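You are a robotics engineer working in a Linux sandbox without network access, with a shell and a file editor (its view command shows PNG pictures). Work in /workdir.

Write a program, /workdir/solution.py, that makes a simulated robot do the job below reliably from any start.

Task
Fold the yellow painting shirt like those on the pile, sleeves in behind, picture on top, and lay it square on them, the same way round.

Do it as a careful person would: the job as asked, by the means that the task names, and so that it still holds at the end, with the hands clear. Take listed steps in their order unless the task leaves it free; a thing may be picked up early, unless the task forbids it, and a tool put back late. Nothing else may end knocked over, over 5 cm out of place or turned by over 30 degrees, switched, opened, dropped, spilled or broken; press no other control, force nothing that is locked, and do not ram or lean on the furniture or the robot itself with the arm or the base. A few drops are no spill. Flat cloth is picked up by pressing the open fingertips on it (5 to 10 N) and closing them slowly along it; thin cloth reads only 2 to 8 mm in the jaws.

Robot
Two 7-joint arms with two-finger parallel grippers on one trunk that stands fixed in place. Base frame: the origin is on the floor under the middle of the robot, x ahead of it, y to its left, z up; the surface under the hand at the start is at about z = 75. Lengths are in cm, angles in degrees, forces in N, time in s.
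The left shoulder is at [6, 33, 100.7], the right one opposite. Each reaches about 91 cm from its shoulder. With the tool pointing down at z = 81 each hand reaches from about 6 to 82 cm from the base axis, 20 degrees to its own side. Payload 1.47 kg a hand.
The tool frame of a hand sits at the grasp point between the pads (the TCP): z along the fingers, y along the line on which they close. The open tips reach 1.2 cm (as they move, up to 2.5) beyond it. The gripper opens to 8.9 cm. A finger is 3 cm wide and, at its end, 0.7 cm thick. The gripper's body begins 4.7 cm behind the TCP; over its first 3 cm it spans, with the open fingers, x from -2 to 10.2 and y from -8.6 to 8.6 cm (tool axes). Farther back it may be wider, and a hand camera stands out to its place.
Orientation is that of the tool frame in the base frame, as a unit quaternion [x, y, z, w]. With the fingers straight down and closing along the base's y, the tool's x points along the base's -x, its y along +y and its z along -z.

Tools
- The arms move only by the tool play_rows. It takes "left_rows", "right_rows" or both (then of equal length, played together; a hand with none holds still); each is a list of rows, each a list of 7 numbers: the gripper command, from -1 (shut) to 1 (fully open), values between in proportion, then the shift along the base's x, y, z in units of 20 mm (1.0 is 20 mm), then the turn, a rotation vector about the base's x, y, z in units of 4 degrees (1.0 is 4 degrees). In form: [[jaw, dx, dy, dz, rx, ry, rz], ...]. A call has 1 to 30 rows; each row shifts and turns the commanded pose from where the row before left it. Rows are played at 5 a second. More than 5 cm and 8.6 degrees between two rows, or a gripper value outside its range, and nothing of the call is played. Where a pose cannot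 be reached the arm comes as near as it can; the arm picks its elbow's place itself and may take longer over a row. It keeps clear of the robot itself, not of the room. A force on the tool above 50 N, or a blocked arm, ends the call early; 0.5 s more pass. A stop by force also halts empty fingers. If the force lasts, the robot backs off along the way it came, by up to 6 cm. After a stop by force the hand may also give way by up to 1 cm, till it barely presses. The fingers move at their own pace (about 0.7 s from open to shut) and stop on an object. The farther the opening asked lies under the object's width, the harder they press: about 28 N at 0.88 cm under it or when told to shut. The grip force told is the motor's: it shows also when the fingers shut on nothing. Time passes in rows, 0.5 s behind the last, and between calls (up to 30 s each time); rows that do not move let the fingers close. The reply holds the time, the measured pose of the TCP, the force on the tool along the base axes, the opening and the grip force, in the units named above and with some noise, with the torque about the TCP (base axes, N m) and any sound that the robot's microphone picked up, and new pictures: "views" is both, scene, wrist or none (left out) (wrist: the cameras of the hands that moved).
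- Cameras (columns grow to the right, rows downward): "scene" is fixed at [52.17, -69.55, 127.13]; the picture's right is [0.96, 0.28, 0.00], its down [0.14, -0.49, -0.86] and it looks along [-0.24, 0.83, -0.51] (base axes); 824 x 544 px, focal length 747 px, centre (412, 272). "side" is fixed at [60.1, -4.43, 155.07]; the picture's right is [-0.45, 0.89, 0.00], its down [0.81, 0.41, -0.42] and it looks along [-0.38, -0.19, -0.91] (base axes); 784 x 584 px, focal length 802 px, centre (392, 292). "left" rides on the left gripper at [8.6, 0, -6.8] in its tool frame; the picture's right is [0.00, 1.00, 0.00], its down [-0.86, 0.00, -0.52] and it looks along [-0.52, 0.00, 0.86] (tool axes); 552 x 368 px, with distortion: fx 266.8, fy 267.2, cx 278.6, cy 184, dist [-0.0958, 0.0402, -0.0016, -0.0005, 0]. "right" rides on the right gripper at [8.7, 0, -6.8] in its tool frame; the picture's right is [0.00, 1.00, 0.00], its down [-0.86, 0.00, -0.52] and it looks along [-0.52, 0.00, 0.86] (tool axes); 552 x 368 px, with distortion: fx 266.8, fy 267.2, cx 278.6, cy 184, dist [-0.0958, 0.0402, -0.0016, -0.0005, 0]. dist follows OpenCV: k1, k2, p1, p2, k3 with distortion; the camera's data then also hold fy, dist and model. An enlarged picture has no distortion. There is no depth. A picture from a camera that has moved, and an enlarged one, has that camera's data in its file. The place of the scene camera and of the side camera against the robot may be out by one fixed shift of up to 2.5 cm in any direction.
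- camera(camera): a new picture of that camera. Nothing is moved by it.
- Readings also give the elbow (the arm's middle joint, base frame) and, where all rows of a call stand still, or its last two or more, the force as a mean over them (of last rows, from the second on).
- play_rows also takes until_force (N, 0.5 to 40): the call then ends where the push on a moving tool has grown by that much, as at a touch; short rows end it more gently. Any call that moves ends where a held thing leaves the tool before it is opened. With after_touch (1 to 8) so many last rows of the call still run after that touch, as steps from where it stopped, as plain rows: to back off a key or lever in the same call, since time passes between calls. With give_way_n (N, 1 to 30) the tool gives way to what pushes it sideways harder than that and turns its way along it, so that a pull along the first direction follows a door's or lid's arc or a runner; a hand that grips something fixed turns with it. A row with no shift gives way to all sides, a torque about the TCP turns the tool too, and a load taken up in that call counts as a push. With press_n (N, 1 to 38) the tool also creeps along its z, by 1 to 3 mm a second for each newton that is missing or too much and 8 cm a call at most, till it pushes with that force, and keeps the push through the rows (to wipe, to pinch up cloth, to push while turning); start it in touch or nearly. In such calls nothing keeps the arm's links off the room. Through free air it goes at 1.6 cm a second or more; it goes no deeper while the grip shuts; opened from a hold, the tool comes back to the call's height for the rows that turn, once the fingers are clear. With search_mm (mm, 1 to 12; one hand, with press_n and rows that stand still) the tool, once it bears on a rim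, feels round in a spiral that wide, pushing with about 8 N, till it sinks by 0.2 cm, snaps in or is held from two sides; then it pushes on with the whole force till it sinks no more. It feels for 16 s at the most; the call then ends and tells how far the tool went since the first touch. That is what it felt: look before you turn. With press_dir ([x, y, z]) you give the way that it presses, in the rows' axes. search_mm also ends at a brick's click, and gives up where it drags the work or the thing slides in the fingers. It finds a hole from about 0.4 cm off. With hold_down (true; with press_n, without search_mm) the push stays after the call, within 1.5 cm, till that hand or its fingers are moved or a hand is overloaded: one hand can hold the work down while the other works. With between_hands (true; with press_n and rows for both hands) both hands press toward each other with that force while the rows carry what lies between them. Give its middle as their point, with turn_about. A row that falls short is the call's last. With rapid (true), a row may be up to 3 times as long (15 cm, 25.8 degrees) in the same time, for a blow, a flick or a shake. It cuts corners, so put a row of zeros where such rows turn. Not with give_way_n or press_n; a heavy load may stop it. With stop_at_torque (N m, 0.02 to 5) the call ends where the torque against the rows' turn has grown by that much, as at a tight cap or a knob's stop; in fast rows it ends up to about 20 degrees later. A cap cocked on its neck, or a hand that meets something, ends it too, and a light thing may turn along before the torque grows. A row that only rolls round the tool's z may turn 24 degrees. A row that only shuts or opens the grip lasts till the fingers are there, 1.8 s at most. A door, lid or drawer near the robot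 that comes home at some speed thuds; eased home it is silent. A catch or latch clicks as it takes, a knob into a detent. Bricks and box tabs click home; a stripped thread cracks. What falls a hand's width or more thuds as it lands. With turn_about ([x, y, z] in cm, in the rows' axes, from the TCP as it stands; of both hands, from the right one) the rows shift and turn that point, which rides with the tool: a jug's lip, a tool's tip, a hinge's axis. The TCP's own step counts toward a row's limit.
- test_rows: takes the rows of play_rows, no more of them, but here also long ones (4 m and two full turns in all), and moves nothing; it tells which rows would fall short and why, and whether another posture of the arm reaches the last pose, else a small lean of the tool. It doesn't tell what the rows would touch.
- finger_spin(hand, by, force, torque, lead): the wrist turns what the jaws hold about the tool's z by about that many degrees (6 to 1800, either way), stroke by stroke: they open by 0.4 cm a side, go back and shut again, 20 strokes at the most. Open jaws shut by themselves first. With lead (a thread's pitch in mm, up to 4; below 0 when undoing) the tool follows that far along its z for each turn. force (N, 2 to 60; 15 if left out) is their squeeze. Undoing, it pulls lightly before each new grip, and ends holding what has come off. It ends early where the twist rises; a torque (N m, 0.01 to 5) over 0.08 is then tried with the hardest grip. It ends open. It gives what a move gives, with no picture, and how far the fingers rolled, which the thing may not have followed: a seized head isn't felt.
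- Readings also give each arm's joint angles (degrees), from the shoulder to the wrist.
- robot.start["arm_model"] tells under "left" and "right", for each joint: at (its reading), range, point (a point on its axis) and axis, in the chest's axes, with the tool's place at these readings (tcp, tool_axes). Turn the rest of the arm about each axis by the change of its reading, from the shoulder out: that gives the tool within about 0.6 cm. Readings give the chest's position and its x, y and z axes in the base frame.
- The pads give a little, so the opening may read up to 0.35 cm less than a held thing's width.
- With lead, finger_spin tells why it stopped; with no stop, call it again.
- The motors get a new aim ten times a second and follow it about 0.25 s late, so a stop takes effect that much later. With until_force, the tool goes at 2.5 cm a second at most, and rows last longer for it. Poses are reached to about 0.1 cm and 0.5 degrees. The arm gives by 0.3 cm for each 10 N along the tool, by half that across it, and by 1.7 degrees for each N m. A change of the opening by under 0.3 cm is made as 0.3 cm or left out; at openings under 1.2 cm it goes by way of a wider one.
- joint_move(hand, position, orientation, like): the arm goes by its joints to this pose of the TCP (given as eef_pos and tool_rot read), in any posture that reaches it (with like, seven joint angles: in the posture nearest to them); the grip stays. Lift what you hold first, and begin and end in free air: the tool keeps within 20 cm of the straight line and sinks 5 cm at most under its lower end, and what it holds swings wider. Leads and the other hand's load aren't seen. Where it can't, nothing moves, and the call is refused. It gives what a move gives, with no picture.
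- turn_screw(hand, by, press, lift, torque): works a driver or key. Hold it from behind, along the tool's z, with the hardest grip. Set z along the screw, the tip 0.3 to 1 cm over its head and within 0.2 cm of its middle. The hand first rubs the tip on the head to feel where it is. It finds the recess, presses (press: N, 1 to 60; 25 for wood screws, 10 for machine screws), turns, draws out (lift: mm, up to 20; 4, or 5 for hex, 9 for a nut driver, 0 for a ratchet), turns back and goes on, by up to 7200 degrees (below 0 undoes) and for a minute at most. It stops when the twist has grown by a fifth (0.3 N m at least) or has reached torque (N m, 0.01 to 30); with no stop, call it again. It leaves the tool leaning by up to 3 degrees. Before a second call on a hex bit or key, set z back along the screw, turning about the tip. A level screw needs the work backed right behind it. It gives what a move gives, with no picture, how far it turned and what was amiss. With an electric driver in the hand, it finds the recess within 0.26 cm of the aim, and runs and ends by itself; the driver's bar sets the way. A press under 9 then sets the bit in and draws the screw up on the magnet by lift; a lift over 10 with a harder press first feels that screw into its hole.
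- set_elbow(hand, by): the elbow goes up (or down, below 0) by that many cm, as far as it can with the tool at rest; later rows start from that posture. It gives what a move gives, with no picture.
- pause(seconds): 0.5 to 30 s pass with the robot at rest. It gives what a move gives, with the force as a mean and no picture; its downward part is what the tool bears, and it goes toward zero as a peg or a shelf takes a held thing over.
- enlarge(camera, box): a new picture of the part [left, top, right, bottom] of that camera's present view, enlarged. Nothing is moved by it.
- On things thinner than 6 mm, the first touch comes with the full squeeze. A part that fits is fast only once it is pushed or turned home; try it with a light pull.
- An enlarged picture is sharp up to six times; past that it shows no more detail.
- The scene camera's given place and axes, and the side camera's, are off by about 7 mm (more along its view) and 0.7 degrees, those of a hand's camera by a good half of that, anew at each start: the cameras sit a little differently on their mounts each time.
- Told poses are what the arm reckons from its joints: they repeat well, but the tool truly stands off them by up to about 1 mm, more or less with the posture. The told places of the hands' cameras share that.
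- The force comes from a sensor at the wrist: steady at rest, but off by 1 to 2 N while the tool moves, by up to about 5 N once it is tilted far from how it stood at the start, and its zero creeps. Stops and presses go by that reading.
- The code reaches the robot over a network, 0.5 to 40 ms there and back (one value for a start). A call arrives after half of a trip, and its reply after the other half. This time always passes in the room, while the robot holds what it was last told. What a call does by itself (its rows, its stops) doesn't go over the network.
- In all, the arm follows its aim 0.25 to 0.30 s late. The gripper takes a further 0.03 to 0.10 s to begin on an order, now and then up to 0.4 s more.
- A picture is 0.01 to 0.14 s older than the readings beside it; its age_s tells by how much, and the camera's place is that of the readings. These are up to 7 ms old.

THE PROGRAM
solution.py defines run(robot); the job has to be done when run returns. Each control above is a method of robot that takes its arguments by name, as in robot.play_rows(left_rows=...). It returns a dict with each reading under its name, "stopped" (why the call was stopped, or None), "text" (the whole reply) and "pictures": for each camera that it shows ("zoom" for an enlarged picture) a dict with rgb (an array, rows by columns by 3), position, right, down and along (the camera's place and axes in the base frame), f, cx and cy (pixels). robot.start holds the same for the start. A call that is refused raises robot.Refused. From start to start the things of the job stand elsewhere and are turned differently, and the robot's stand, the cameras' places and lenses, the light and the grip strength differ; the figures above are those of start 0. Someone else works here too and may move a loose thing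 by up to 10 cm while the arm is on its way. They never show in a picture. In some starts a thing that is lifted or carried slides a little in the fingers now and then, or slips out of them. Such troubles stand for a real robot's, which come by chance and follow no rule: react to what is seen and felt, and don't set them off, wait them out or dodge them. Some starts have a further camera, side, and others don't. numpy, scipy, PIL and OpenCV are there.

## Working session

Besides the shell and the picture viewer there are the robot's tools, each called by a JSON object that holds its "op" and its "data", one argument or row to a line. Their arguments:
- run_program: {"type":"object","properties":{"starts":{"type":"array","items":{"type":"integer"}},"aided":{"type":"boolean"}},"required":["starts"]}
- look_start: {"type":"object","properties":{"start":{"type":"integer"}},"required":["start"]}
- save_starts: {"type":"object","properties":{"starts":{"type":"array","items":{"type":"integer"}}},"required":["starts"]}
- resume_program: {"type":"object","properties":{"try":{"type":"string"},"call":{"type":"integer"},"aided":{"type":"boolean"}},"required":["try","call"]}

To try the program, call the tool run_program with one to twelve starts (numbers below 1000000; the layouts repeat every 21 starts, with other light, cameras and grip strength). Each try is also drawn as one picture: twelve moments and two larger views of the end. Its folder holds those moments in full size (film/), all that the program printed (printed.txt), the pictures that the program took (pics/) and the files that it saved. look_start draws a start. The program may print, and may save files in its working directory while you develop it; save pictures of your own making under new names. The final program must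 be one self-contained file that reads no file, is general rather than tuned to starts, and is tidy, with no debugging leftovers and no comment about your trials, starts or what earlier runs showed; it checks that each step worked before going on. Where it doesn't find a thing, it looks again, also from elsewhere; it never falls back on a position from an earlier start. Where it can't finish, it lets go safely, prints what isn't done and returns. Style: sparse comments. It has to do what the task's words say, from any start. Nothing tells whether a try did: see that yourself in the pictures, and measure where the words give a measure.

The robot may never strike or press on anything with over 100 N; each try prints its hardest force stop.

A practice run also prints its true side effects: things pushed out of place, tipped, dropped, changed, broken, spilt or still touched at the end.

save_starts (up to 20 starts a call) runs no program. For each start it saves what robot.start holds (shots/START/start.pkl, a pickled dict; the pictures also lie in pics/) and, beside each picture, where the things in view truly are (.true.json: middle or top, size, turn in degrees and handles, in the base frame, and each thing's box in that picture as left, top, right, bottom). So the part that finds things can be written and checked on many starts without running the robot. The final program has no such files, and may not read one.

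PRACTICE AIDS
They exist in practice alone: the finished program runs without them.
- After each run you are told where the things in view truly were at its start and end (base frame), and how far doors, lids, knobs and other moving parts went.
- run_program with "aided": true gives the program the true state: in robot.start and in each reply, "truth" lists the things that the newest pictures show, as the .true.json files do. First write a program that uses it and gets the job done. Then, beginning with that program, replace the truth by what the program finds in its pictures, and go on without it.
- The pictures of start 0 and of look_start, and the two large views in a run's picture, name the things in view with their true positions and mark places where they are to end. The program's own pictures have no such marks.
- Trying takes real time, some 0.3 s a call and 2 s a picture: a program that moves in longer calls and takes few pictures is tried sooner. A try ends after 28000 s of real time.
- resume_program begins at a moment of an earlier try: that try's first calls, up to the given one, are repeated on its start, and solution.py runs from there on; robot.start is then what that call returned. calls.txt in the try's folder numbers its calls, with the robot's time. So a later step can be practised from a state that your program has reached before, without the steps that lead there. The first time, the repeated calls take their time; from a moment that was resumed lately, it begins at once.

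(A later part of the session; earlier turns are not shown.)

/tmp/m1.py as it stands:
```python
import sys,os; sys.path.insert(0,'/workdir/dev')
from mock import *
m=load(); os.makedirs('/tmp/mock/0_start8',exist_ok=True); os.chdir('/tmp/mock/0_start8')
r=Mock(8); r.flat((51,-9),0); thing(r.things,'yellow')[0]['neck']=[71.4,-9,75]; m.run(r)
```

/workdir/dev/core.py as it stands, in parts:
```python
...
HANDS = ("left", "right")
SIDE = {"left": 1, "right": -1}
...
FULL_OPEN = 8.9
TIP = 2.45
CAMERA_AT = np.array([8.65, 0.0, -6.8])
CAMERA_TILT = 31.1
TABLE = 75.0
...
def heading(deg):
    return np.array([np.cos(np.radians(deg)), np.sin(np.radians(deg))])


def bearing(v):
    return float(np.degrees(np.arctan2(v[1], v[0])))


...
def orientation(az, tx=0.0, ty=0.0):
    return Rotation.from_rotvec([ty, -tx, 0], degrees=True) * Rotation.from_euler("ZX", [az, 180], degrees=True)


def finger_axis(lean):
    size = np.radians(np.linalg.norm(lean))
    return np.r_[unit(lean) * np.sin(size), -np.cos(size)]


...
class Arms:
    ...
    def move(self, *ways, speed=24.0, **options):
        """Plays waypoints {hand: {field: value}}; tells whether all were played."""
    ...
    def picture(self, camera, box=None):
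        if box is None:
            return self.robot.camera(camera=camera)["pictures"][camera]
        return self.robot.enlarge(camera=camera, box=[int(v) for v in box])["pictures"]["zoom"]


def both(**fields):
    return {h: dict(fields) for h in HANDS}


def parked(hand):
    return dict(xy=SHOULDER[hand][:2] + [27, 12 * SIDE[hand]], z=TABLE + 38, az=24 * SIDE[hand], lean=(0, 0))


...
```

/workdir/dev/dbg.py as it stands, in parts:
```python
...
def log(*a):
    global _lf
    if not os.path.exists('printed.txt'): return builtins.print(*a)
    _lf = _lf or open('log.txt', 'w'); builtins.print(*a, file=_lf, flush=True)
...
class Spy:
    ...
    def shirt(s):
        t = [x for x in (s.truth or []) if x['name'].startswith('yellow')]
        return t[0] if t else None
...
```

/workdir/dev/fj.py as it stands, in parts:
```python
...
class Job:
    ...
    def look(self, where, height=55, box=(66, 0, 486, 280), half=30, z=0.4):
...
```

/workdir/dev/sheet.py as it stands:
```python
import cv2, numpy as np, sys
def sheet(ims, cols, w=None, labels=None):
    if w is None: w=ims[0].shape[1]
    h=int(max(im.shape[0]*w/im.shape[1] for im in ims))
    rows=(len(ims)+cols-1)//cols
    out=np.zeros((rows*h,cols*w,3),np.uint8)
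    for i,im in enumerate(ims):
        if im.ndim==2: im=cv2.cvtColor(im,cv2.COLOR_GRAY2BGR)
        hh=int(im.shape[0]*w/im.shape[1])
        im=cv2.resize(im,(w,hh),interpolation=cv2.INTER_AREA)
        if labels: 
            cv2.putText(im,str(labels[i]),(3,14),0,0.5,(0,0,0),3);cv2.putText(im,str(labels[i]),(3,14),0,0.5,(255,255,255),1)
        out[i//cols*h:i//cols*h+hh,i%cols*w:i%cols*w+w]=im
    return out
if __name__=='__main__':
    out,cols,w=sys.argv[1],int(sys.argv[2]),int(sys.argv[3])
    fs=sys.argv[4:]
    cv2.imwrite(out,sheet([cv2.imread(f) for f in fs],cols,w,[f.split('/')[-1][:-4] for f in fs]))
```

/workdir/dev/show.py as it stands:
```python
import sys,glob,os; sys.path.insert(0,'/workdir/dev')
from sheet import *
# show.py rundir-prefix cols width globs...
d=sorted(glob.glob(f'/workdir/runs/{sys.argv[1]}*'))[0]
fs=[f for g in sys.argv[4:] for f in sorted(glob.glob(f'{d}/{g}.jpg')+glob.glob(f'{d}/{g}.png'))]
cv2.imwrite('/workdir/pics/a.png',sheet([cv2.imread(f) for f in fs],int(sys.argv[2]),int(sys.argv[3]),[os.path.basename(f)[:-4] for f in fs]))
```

View /workdir/pics/a.png

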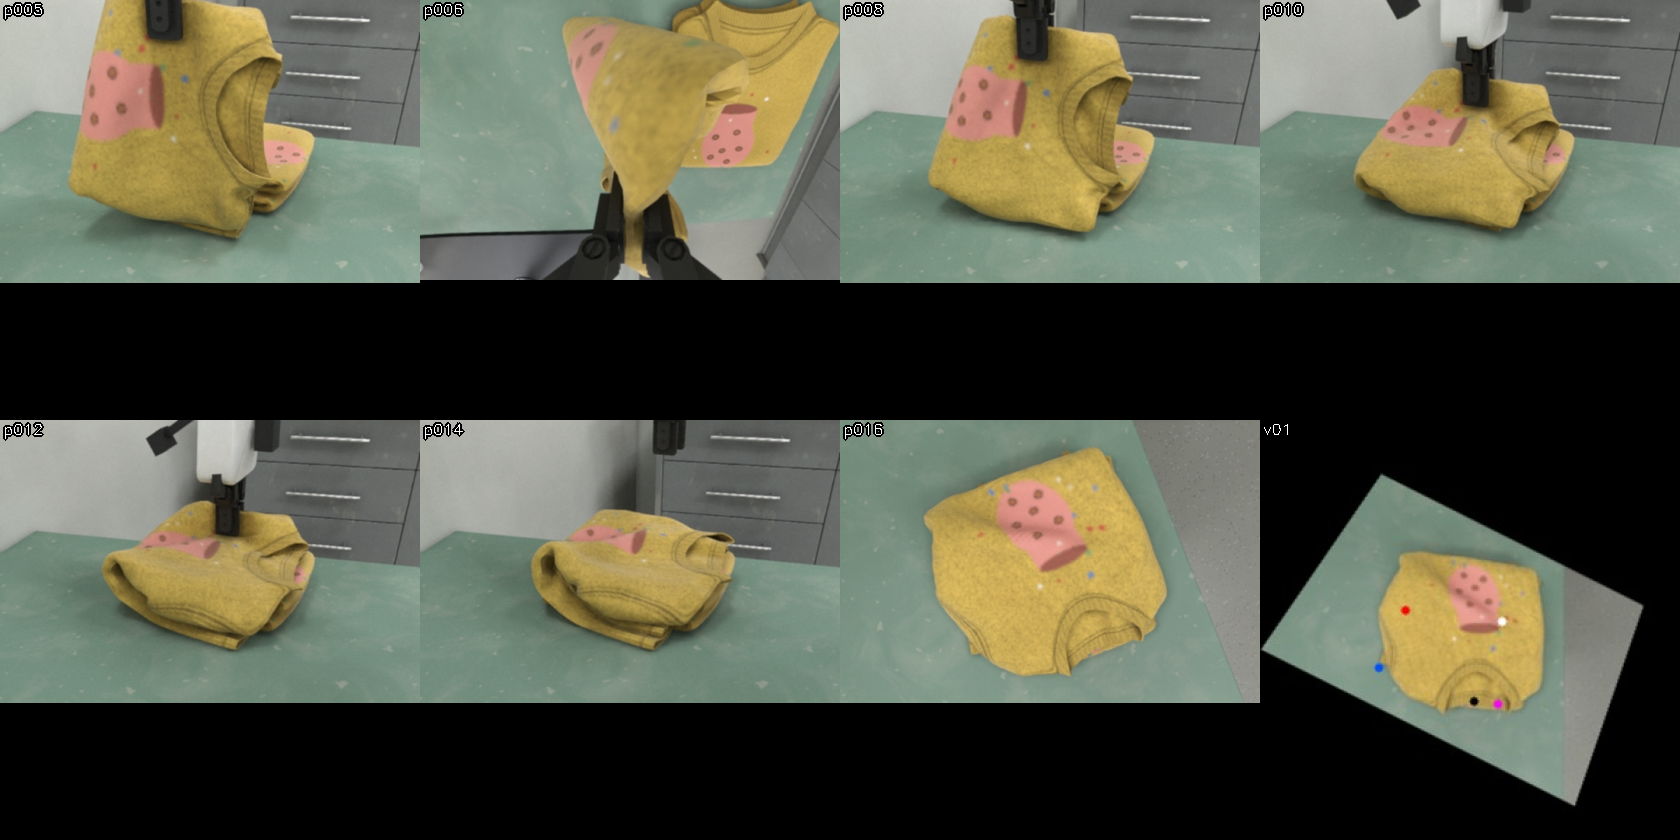

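```bash
cd /workdir; grep -h pinch runs/01[124]_start8/log.txt | grep -v '^#' | cut -c1-250; python3 dev/show.py 013 4 420 'p00[2-9]' 'p01*' v01; cat > dev/f6.py <<'EOF'

@guarded
def run(robot):
    j = Job(robot); a = j.arms
    u = np.array([1., 0]); D = 4.0; w = D + 1.6
    G = {'left': np.array([49.0 - D, -2.3]), 'right': np.array([49.2 - D, -16.4])}
    sweep = np.r_[-u * w / 2, 0]
    lean = {h: np.array([0, -8. * SIDE[h]]) for h in HANDS}
    a.move({h: dict(p=np.r_[G[h], TABLE] - TIP * finger_axis(lean[h]) - sweep + [0, 0, 8], az=90 * SIDE[h] * 0.8, lean=lean[h], w=w) for h in HANDS}, {**both(by=[0, 0, -7.0]), 'speed': 14})
    a.move({**both(), 'rows': 2}, {**both(w=0, by=sweep), 'rows': 6}, {**both(), 'rows': 1}, press_n=9)
    shot = lambda: (a.picture('side', [150, 80, 650, 480]))
    shot()
    by = lambda x, z: both(by=np.r_[u * x, z])
    a.move(by(-3, 9), by(-6, 13), speed=12)
    shot()
    for h in HANDS: a.picture(h)
    a.move(by(2, -3), by(14, -14.5), by(4, -3.3), speed=10)
    shot()
    on = np.r_[u, 0]
    a.move({**both(w=3, by=on * 0.5), 'rows': 2}, {**both(by=on * (D + 1.5) + [0, 0, 0.7]), 'rows': 4}, both(by=[0, 0, 8]))
    j.look(np.array([50, -10.]), 45, (126, 20, 426, 220), z=2)
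EOF
cat dev/core.py dev/dbg.py dev/fj.py dev/f6.py > solution.py; python3 /tmp/m1.py | grep -E '!!!|Error|EXC'
```

```text
pinch 1.5004640145795534 {'right': (array([32.3,  4.2, 77.5]), 0, array([0., 0.])), 'left': (array([61.1,  8.6, 77.5]), 0, array([0., 0.]))}
pinch 1.2208116985834196 {'right': (array([ 59.4, -27.4,  77.5]), 0, array([0., 0.]))}
pinch 12.525385086086853 {'right': (array([ 32.6, -23.4,  77.8]), 0, array([-15. ,  -0.1]))}
pinch 105.18971307054508 {'left': (array([32.4, -2.6, 77.5]), -45, array([ 0., -0.])), 'right': (array([ 32.6, -16.8,  77.9]), 120, array([-14.7,  25. ]))}
pinch 4.304600396877183 {'right': (array([53.2, -9.4, 79. ]), -90, array([ 0., -0.]))}
pinch 1.312822960878978 {'left': (array([31.6,  3.1, 77.5]), -1, array([ 0., -0.])), 'right': (array([61. ,  8.3, 77.5]), -1, array([ 0., -0.]))}
pinch 3.033841073962501 {'left': (array([ 31.3, -22.3,  77.5]), -1, array([ 0., -0.])), 'right': (array([ 59.9, -29.6,  77.5]), -1, array([ 0., -0.]))}
pinch 23.121355470441188 {'left': (array([31.5, -2.3, 77.5]), -106, array([-0., -0.])), 'right': (array([ 34.9, -17.4,  77.6]), -91, array([0.1, 8. ]))}
pinch 4.314054869714909 {'right': (array([ 53.5, -10.1,  78. ]), -91, array([-0., -0.]))}
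pinch 22.879204877353125 {'left': (array([67.7, -2.8, 77.8]), 89, array([ -0.2, -21. ])), 'right': (array([ 66.9, -18.6,  77.5]), -91, array([-0., -0.]))}
    hs = j.pinch([(f.world(g), -u) for g in G], w=D + 1.2, rows=5, slack=20, press=9)
  File "solution.py", line 448, in pinch
    log('pinch', cost, {h: (p['p'], round(p['az']), p['lean']) for h, p in poses.items()})
```

View /workdir/pics/a.png

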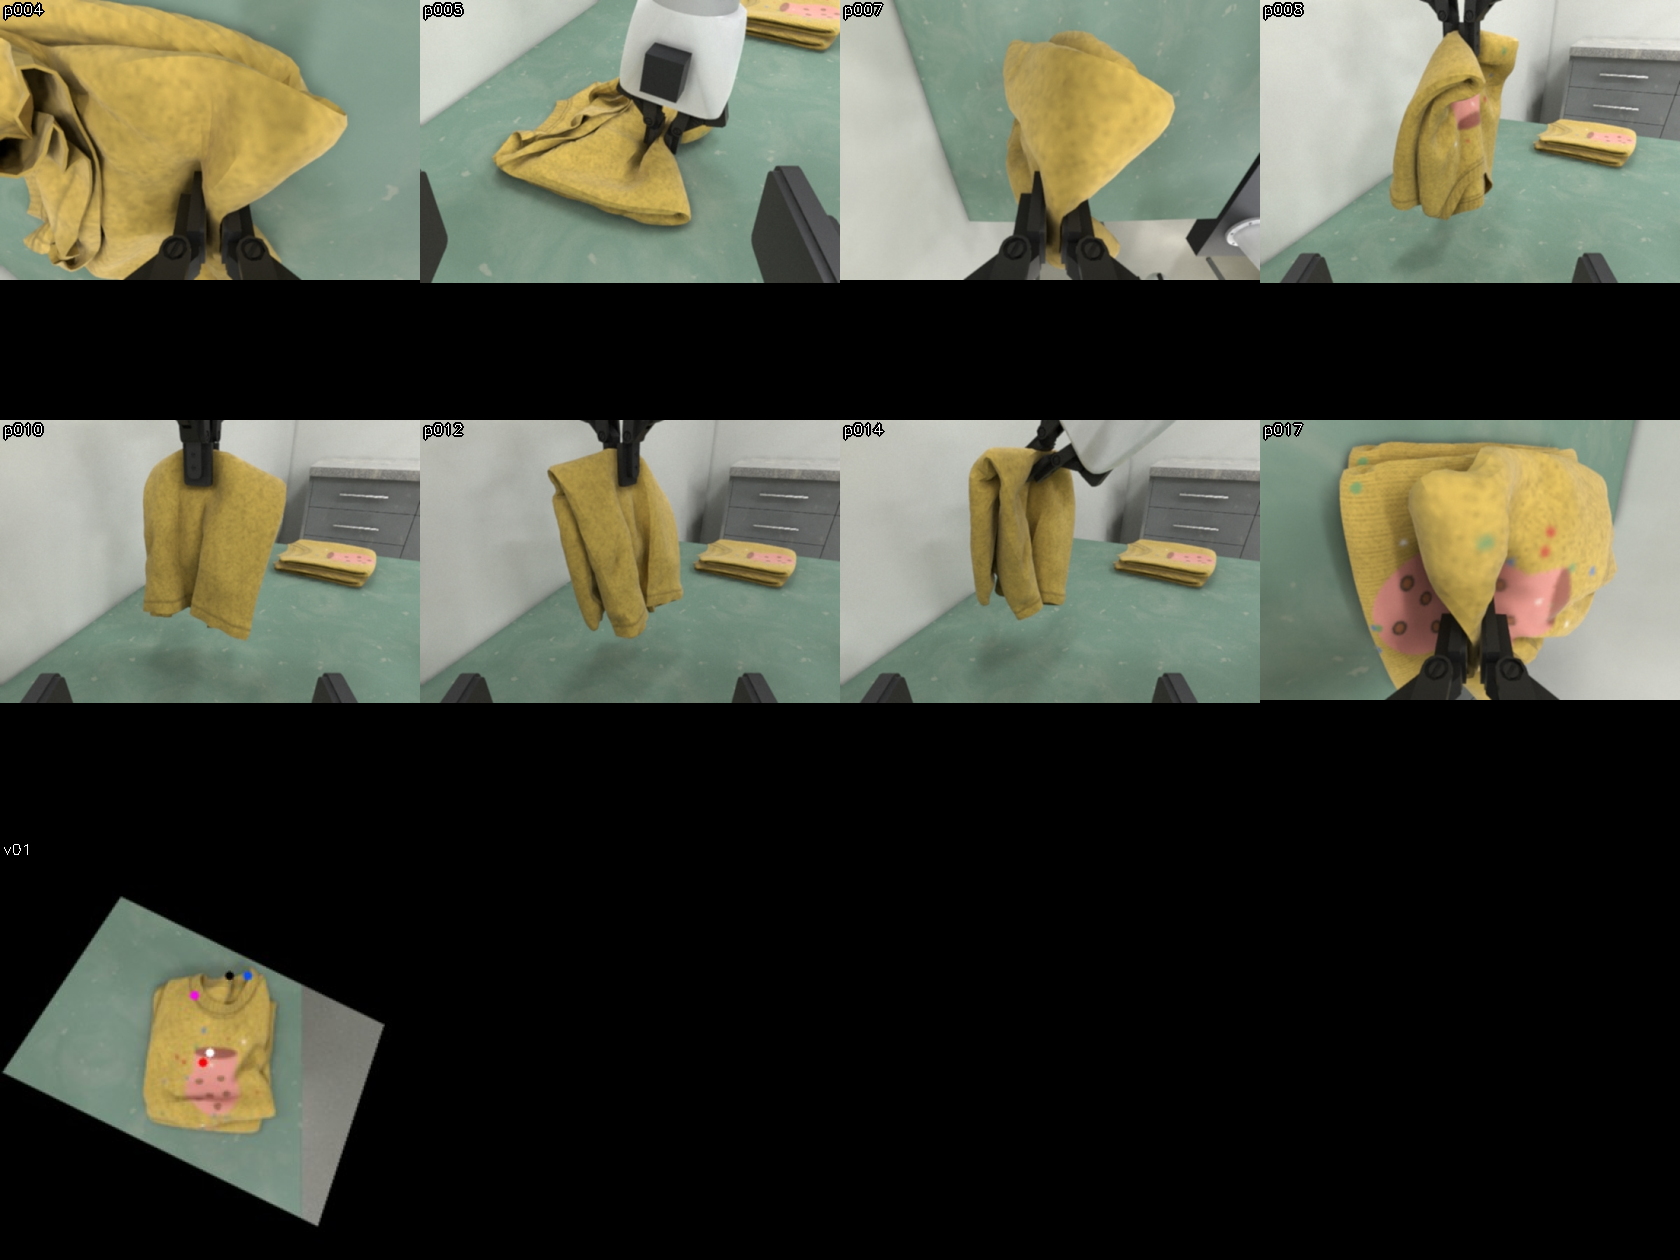

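{"op": "resume_program", "data": {
  "try": "015_start8",
  "call": 89,
  "aided": true
}}

```text
start 8: the program ran to its end; ended at 234 s after 13 calls; force stops 0; side effects: none; picture: runs/018_start8/film.png
truly, at the start (base frame, cm): yellow painting shirt middle [38.5, -8.7, 77.6], its own corners (two of the hem, then the upper outer ends) [[39.9, -10.1, 75.1], [39.1, -3.4, 75.1], [38.5, 0.8, 75.5], [41.7, -18.1, 75.1]], the middle of its top edge [43.1, 1.8, 75.1], 24% lying open; folded painting shirt middle [48.8, -54.3, 78.1], turned -96.0 degrees; folded painting shirt middle [49.8, -54.6, 76.0], turned -99.0 degrees
truly, at the end (base frame, cm): yellow painting shirt middle [51.6, -10.4, 76.3], its own corners (two of the hem, then the upper outer ends) [[41.0, -14.3, 76.5], [39.4, -6.5, 76.4], [50.9, -11.1, 77.3], [52.7, -13.5, 75.8]], the middle of its top edge [42.0, -12.1, 76.3], 28% lying open
```

```bash
cd /workdir; cat runs/018_start8/log.txt | cut -c1-330; python3 dev/show.py 018 4 420 'p00[2-9]' 'p01*' v01
```

```text
#2 run t=218.9(+3.9,17r) R=15 |l [47.8 -2.  78.5] e=0.1 F[ 0.5 -0.1  0.8] w=5.57 J[24,27,15,116,-1,33,110] |r [ 48.1 -16.7  78.5] e=0.1 F[-0.4 -0.4  1. ] w=5.52 J[-102,-27,121,132,48,42,55] 
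#3 run t=221.3(+2.4,9r) R=40 |l [45.4 -2.2 78.1] e=0.6 F[ 2.4 -0.3  8.5] w=0.81 J[25,25,15,121,0,29,111] |r [ 45.5 -16.5  78.2] e=0.4 F[ 2.1 -0.1  8.3] w=0.76 J[-97,-23,119,137,49,38,56] 
#5 run t=223.9(+2.6,10r) R=63 |l [36.  -2.1 99.6] e=0.6 F[ 0.3 -1.1 -0.2] w=0.76 J[26,-7,20,121,9,61,114] |r [ 36.2 -16.6  99.8] e=0.5 F[ 0.   0.2 -0.1] w=0.73 J[-32,-42,44,137,37,79,67] 
#9 run t=227.9(+4.0,16r) R=98 |l [56.  -2.  78.8] e=0.1 F[ 0.9 -1.   0.7] w=0.76 J[22,38,13,97,-1,42,105] |r [ 56.2 -16.6  79. ] e=0.0 F[-0.6  0.8  1. ] w=0.76 J[-30,36,48,115,-27,41,105] 
#11 run t=230.3(+2.4,8r) R=119 |l [62.  -2.1 87.5] e=0.0 F[ 0.5 -0.2  0.6] w=2.97 J[22,40,12,78,-1,59,103] |r [ 62.2 -16.6  87.7] e=0.0 F[ 0.2 -0.3  0. ] w=2.97 J[-27,36,50,98,-23,56,101] 
#12 look t=233.6(+3.3,13r) R=127 |l [ 32.9  45.  112.9] e=0.1 F[ 0.2  0.  -0.4] w=2.97 J[-3,-35,-14,120,-8,94,10] |r [ 44.6 -12.8 110.9] e=0.1 F[ 0.  -0.3  0.3] w=8.88 J[-89,37,134,120,-34,72,26] 
LOOK 1 call 13 {'corners': [[40.0, -0.7, 75.4], [41.6, -19.0, 76.2], [62.4, -17.6, 76.8], [60.3, -0.5, 76.5]], 'top_z': 78.8, 'own_corners': [[41.0, -14.3, 76.5], [39.4, -6.5, 76.4], [50.9, -11.1, 77.3], [52.7, -13.5, 75.8]], 'lies_open': 0.28, 'neck': [42.0, -12.1, 76.3]}
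```

View /workdir/pics/a.png

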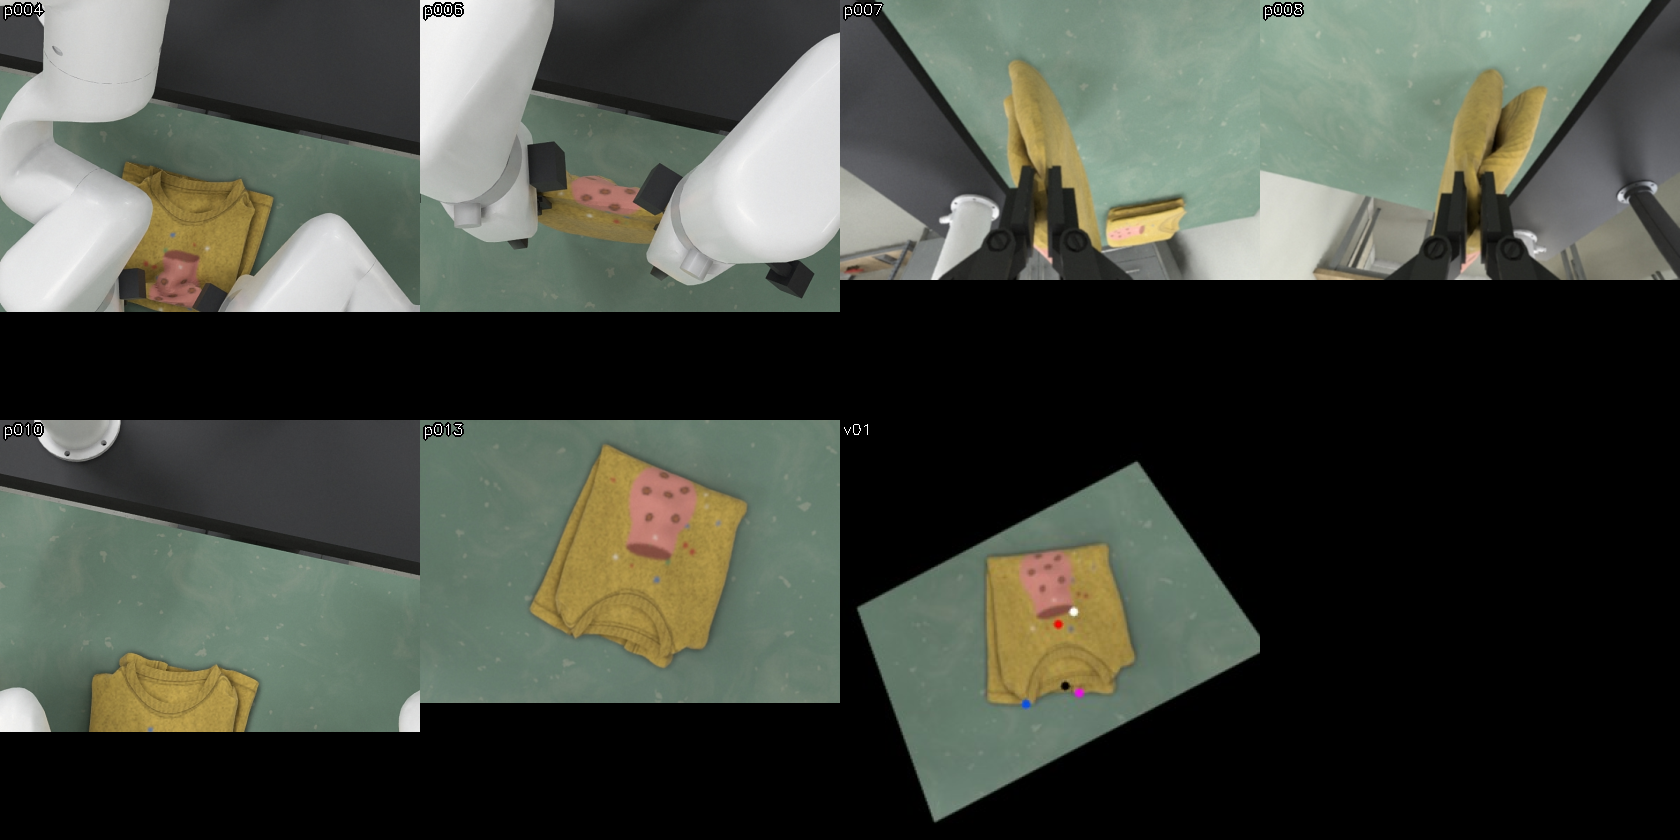

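```bash
cd /workdir; cat > dev/f6.py <<'EOF'

def eye(hand, at, target):
    d = np.subtract(target, at); az = bearing(d); pitch = np.degrees(np.arctan2(np.hypot(*d[:2]), -d[2]))
    lean = heading(az) * (pitch + CAMERA_TILT - 12)
    return dict(p=at - orientation(az, *lean).apply(CAMERA_AT), az=az, lean=lean, w=FULL_OPEN)
@guarded
def run(robot):
    j = Job(robot); a = j.arms; h = 'right'
    def truth():
        a.picture('right')
        log([(t['name'][:6], t['centre'], t.get('yaw')) for t in robot.truth], robot.shirt())
    def slide(p, q, az0, az1, z, n):
        a.move({h: dict(p=np.r_[p, z + 8], az=az0, lean=(0, 0), w=8.9)}, {h: dict(z=z + 1.5), 'speed': 14})
        a.move({h: {}, 'rows': 5}, press_n=n)
        a.move({h: dict(xy=q, az=az1)}, {h: {}, 'rows': 1}, speed=7, press_n=n)
        a.move({h: dict(by=[0, 0, 20])}); truth()
    P0 = np.array([49.0, -54.4]); P = np.array([45., -35])
    slide(P0, P, -6, 0, 79.2, 5)
    u = np.array([1., 0]); D = 4.0; w = D + 1.6
    G = {'left': np.array([49.0 - D, -2.3]), 'right': np.array([49.2 - D, -16.4])}
    sweep = np.r_[-u * w / 2, 0]
    lean = {h: np.array([0, -8. * SIDE[h]]) for h in HANDS}
    a.move({h: dict(p=np.r_[G[h], TABLE] - TIP * finger_axis(lean[h]) - sweep + [0, 0, 8], az=90 * SIDE[h] * 0.8, lean=lean[h], w=w) for h in HANDS}, {**both(by=[0, 0, -7.0]), 'speed': 14})
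    a.move({**both(), 'rows': 2}, {**both(w=0, by=sweep), 'rows': 6}, {**both(), 'rows': 1}, press_n=9)
    by = lambda x, z, y=0: both(by=[x, y, z])
    a.move(by(-3, 9), by(-6, 15), by(-3, 0, -25.5), speed=12)
    a.move(by(2, -2), by(14, -13), by(3.6, -3.2), speed=10)
    on = np.r_[u, 0]
    a.move({**both(w=3, by=on * 0.5), 'rows': 2}, {**both(by=on * (D + 1.5) + [0, 0, 0.7]), 'rows': 4}, both(by=[0, 0, 8]))
    j.look(P, 45, (126, 20, 426, 220), z=6)
    slide(P, P0, 0, -6, 81.5, 5)
    j.look(P0, 45, (126, 20, 426, 220), z=6)
    a.move({'left': eye('left', np.array([36, 4, 104.]), [48, -45, 82]), h: parked(h)}); a.picture('left', [216, 85, 336, 165])
EOF
cat dev/core.py dev/dbg.py dev/fj.py dev/f6.py > solution.py; python3 /tmp/m1.py | grep -E '!!!|Error|EXC'
```

```text
(no output)
```

{"op": "resume_program", "data": {
  "try": "015_start8",
  "call": 89,
  "aided": true
}}

```text
start 8: the program ran to its end; ended at 263 s after 22 calls; force stops 0; side effects: none; picture: runs/019_start8/film.png
truly, at the start (base frame, cm): yellow painting shirt middle [38.5, -8.7, 77.6], its own corners (two of the hem, then the upper outer ends) [[39.9, -10.1, 75.1], [39.1, -3.4, 75.1], [38.5, 0.8, 75.5], [41.7, -18.1, 75.1]], the middle of its top edge [43.1, 1.8, 75.1], 24% lying open; folded painting shirt middle [48.8, -54.3, 78.1], turned -96.0 degrees; folded painting shirt middle [49.8, -54.6, 76.0], turned -99.0 degrees
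truly, at the end (base frame, cm): yellow painting shirt middle [48.4, -49.4, 80.4], its own corners (two of the hem, then the upper outer ends) [[36.3, -51.8, 80.5], [37.5, -38.8, 80.5], [48.4, -52.3, 81.8], [48.5, -53.0, 80.1]], the middle of its top edge [39.2, -51.5, 80.9], 29% lying open; folded painting shirt middle [47.9, -47.1, 78.1], turned -93.0 degrees; folded painting shirt middle [49.6, -50.3, 76.0], turned -97.0 degrees
```

```bash
cd /workdir; cat runs/019_start8/log.txt | cut -c1-420; python3 dev/show.py 019 4 420 'p00[2-9]' 'p0[12]*' 'v0*'
```

```text
#2 slide t=218.3(+3.3,14r) R=6 |r [ 49.  -54.3  80.8] e=0.1 F[-0.2 -0.6  0.2] w=8.85 J[-41,16,14,126,-7,38,-16] 
#3 slide t=219.9(+1.6,5r) R=9 |r [ 49.1 -54.4  80.1] e=0.6 F[-0.8 -0.4  2.7] w=8.88 J[-41,17,14,126,-7,38,-16] 
#4 slide t=223.7(+3.8,16r) R=17 |r [ 45.  -35.1  80. ] e=0.2 F[ 0.  -2.9  5.2] w=8.88 J[-27,4,24,145,-3,32,-1] 
#5 slide t=225.3(+1.6,5r) R=21 |r [ 45.  -35.   99.8] e=0.2 F[-0.2 -0.4  0.4] w=8.85 J[-25,-17,20,128,6,68,-9] 
[('yellow', [39.2, -9.9, 76.2], None), ('folded', [45.4, -37.2, 78.1], -90.0), ('folded', [47.3, -40.2, 76.0], -94.0)] {'name': 'yellow painting shirt', 'centre': [39.2, -9.9, 76.2], 'corners': [[28.5, 0.3, 75.8], [28.3, -19.6, 75.8], [48.8, -18.4, 76.7], [48.4, -0.9, 77.5]], 'top_z': 79.0, 'own_corners': [[28.6, -15.4, 76.7], [28.9, -5.7, 76.6], [39.6, -10.4, 76.9], [40.3, -14.0, 75.8]], 'lies_open': 0.28, 'neck': [
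#7 run t=228.9(+3.6,15r) R=31 |l [47.8 -2.  78.5] e=0.1 F[1.1 0.1 0.7] w=5.57 J[23,27,16,116,-3,33,111] |r [ 48.  -16.8  78.4] e=0.1 F[ 0.  -0.5  1.2] w=5.57 J[-19,17,37,135,-5,29,93] 
#8 run t=231.3(+2.4,9r) R=56 |l [45.3 -2.2 78.1] e=0.6 F[ 2.6 -0.2  7.9] w=0.76 J[23,25,17,121,-2,30,112] |r [ 45.5 -16.6  78.3] e=0.3 F[ 1.6 -0.5  9.2] w=0.67 J[-20,13,39,141,-2,26,92] 
#9 run t=237.0(+5.7,22r) R=106 |l [ 33.  -27.6 101.6] e=0.6 F[ 0.7 -0.8 -0.2] w=0.76 J[48,36,27,63,-13,76,144] |r [ 33.1 -42.1 101.8] e=0.6 F[-0.2  0.6  0. ] w=0.64 J[-28,-36,2,140,8,80,44] 
#10 run t=241.4(+4.4,15r) R=140 |l [ 52.5 -27.7  83.3] e=0.2 F[ 1.2 -0.3  0.2] w=0.76 J[40,61,23,54,-18,51,130] |r [ 52.8 -42.2  83.6] e=0.1 F[-0.7  0.   0.5] w=0.64 J[-22,13,9,124,8,45,52] 
#11 run t=243.7(+2.3,8r) R=150 |l [ 58.5 -27.6  92. ] e=0.1 F[ 1.5 -0.5  0.8] w=3.0 J[36,56,23,55,-16,43,126] |r [ 58.8 -42.2  92.3] e=0.1 F[-0.4 -0.3  0.3] w=3.0 J[-20,16,8,104,6,62,57] 
#12 look t=247.9(+4.2,17r) R=153 |l [ 33.   45.  112.9] e=0.1 F[ 0.4 -0.2 -0.1] w=3.0 J[-14,-34,-6,121,-3,93,4] |r [ 38.8 -34.7 110.8] e=0.1 F[ 0.3 -0.3  0.1] w=8.88 J[-13,-44,7,136,6,70,-6] 
LOOK 1 call 13 {'corners': [[34.9, -26.3, 75.6], [33.9, -44.6, 79.2], [55.4, -43.5, 81.2], [55.5, -26.7, 80.1]], 'top_z': 82.7, 'own_corners': [[33.8, -41.5, 80.7], [33.9, -29.2, 80.3], [44.8, -36.1, 81.1], [45.7, -39.4, 80.1]], 'lies_open': 0.28, 'neck': [35.7, -34.8, 80.4]}
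#14 slide t=250.1(+2.2,8r) R=156 |r [ 45.1 -35.   83. ] e=0.1 F[ 0.1 -0.4  0. ] w=8.88 J[-13,-1,10,144,1,38,-4] 
#15 slide t=251.7(+1.6,5r) R=163 |r [ 45.1 -35.   82.1] e=0.9 F[-0.3 -0.5  0.8] w=8.88 J[-13,0,10,144,0,36,-3] 
#16 slide t=255.4(+3.7,16r) R=185 |r [ 49.  -54.3  81. ] e=1.1 F[-0.4  2.3  4.6] w=8.88 J[-26,15,0,126,1,38,-21] 
#17 slide t=257.1(+1.7,5r) R=191 |r [ 48.9 -54.3 100.8] e=0.2 F[-0.4 -0.1  0.4] w=8.88 J[-25,1,-1,109,0,70,-20] 
[('yellow', [48.4, -49.4, 80.4], None), ('folded', [47.9, -47.1, 78.1], -93.0), ('folded', [49.6, -50.3, 76.0], -97.0)] {'name': 'yellow painting shirt', 'centre': [48.4, -49.4, 80.4], 'corners': [[36.1, -54.8, 80.3], [58.3, -55.6, 79.5], [54.9, -38.9, 81.6], [39.4, -35.5, 76.4]], 'top_z': 84.4, 'own_corners': [[36.3, -51.8, 80.5], [37.5, -38.8, 80.5], [48.4, -52.3, 81.8], [48.5, -53.0, 80.1]], 'lies_open': 0.29, 'ne
#19 look t=258.7(+1.6,4r) R=193 |l [ 33.   44.9 113.1] e=0.1 F[0.2 0.1 0. ] w=3.0 J[-14,-34,-6,120,-4,94,4] |r [ 43.5 -51.7 110.8] e=0.1 F[-0.2  0.   0.1] w=8.88 J[-27,-26,0,124,0,63,0] 
LOOK 2 call 20 {'corners': [[36.1, -54.8, 80.3], [58.3, -55.6, 79.5], [54.9, -38.9, 81.6], [39.4, -35.5, 76.4]], 'top_z': 84.4, 'own_corners': [[36.3, -51.8, 80.5], [37.5, -38.8, 80.5], [48.4, -52.3, 81.8], [48.5, -53.0, 80.1]], 'lies_open': 0.29, 'neck': [39.2, -51.5, 80.9]}
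#21 run t=262.7(+4.0,17r) R=196 |l [37.4 -2.  94.8] e=0.1 F[ 3.4 -2.   1.5] w=8.85 J[53,-9,-22,153,118,53,-144] |r [ 33.  -44.9 113.1] e=0.1 F[ 0.1 -0.3  0.3] w=8.88 J[-25,-34,1,120,0,93,0] 
```

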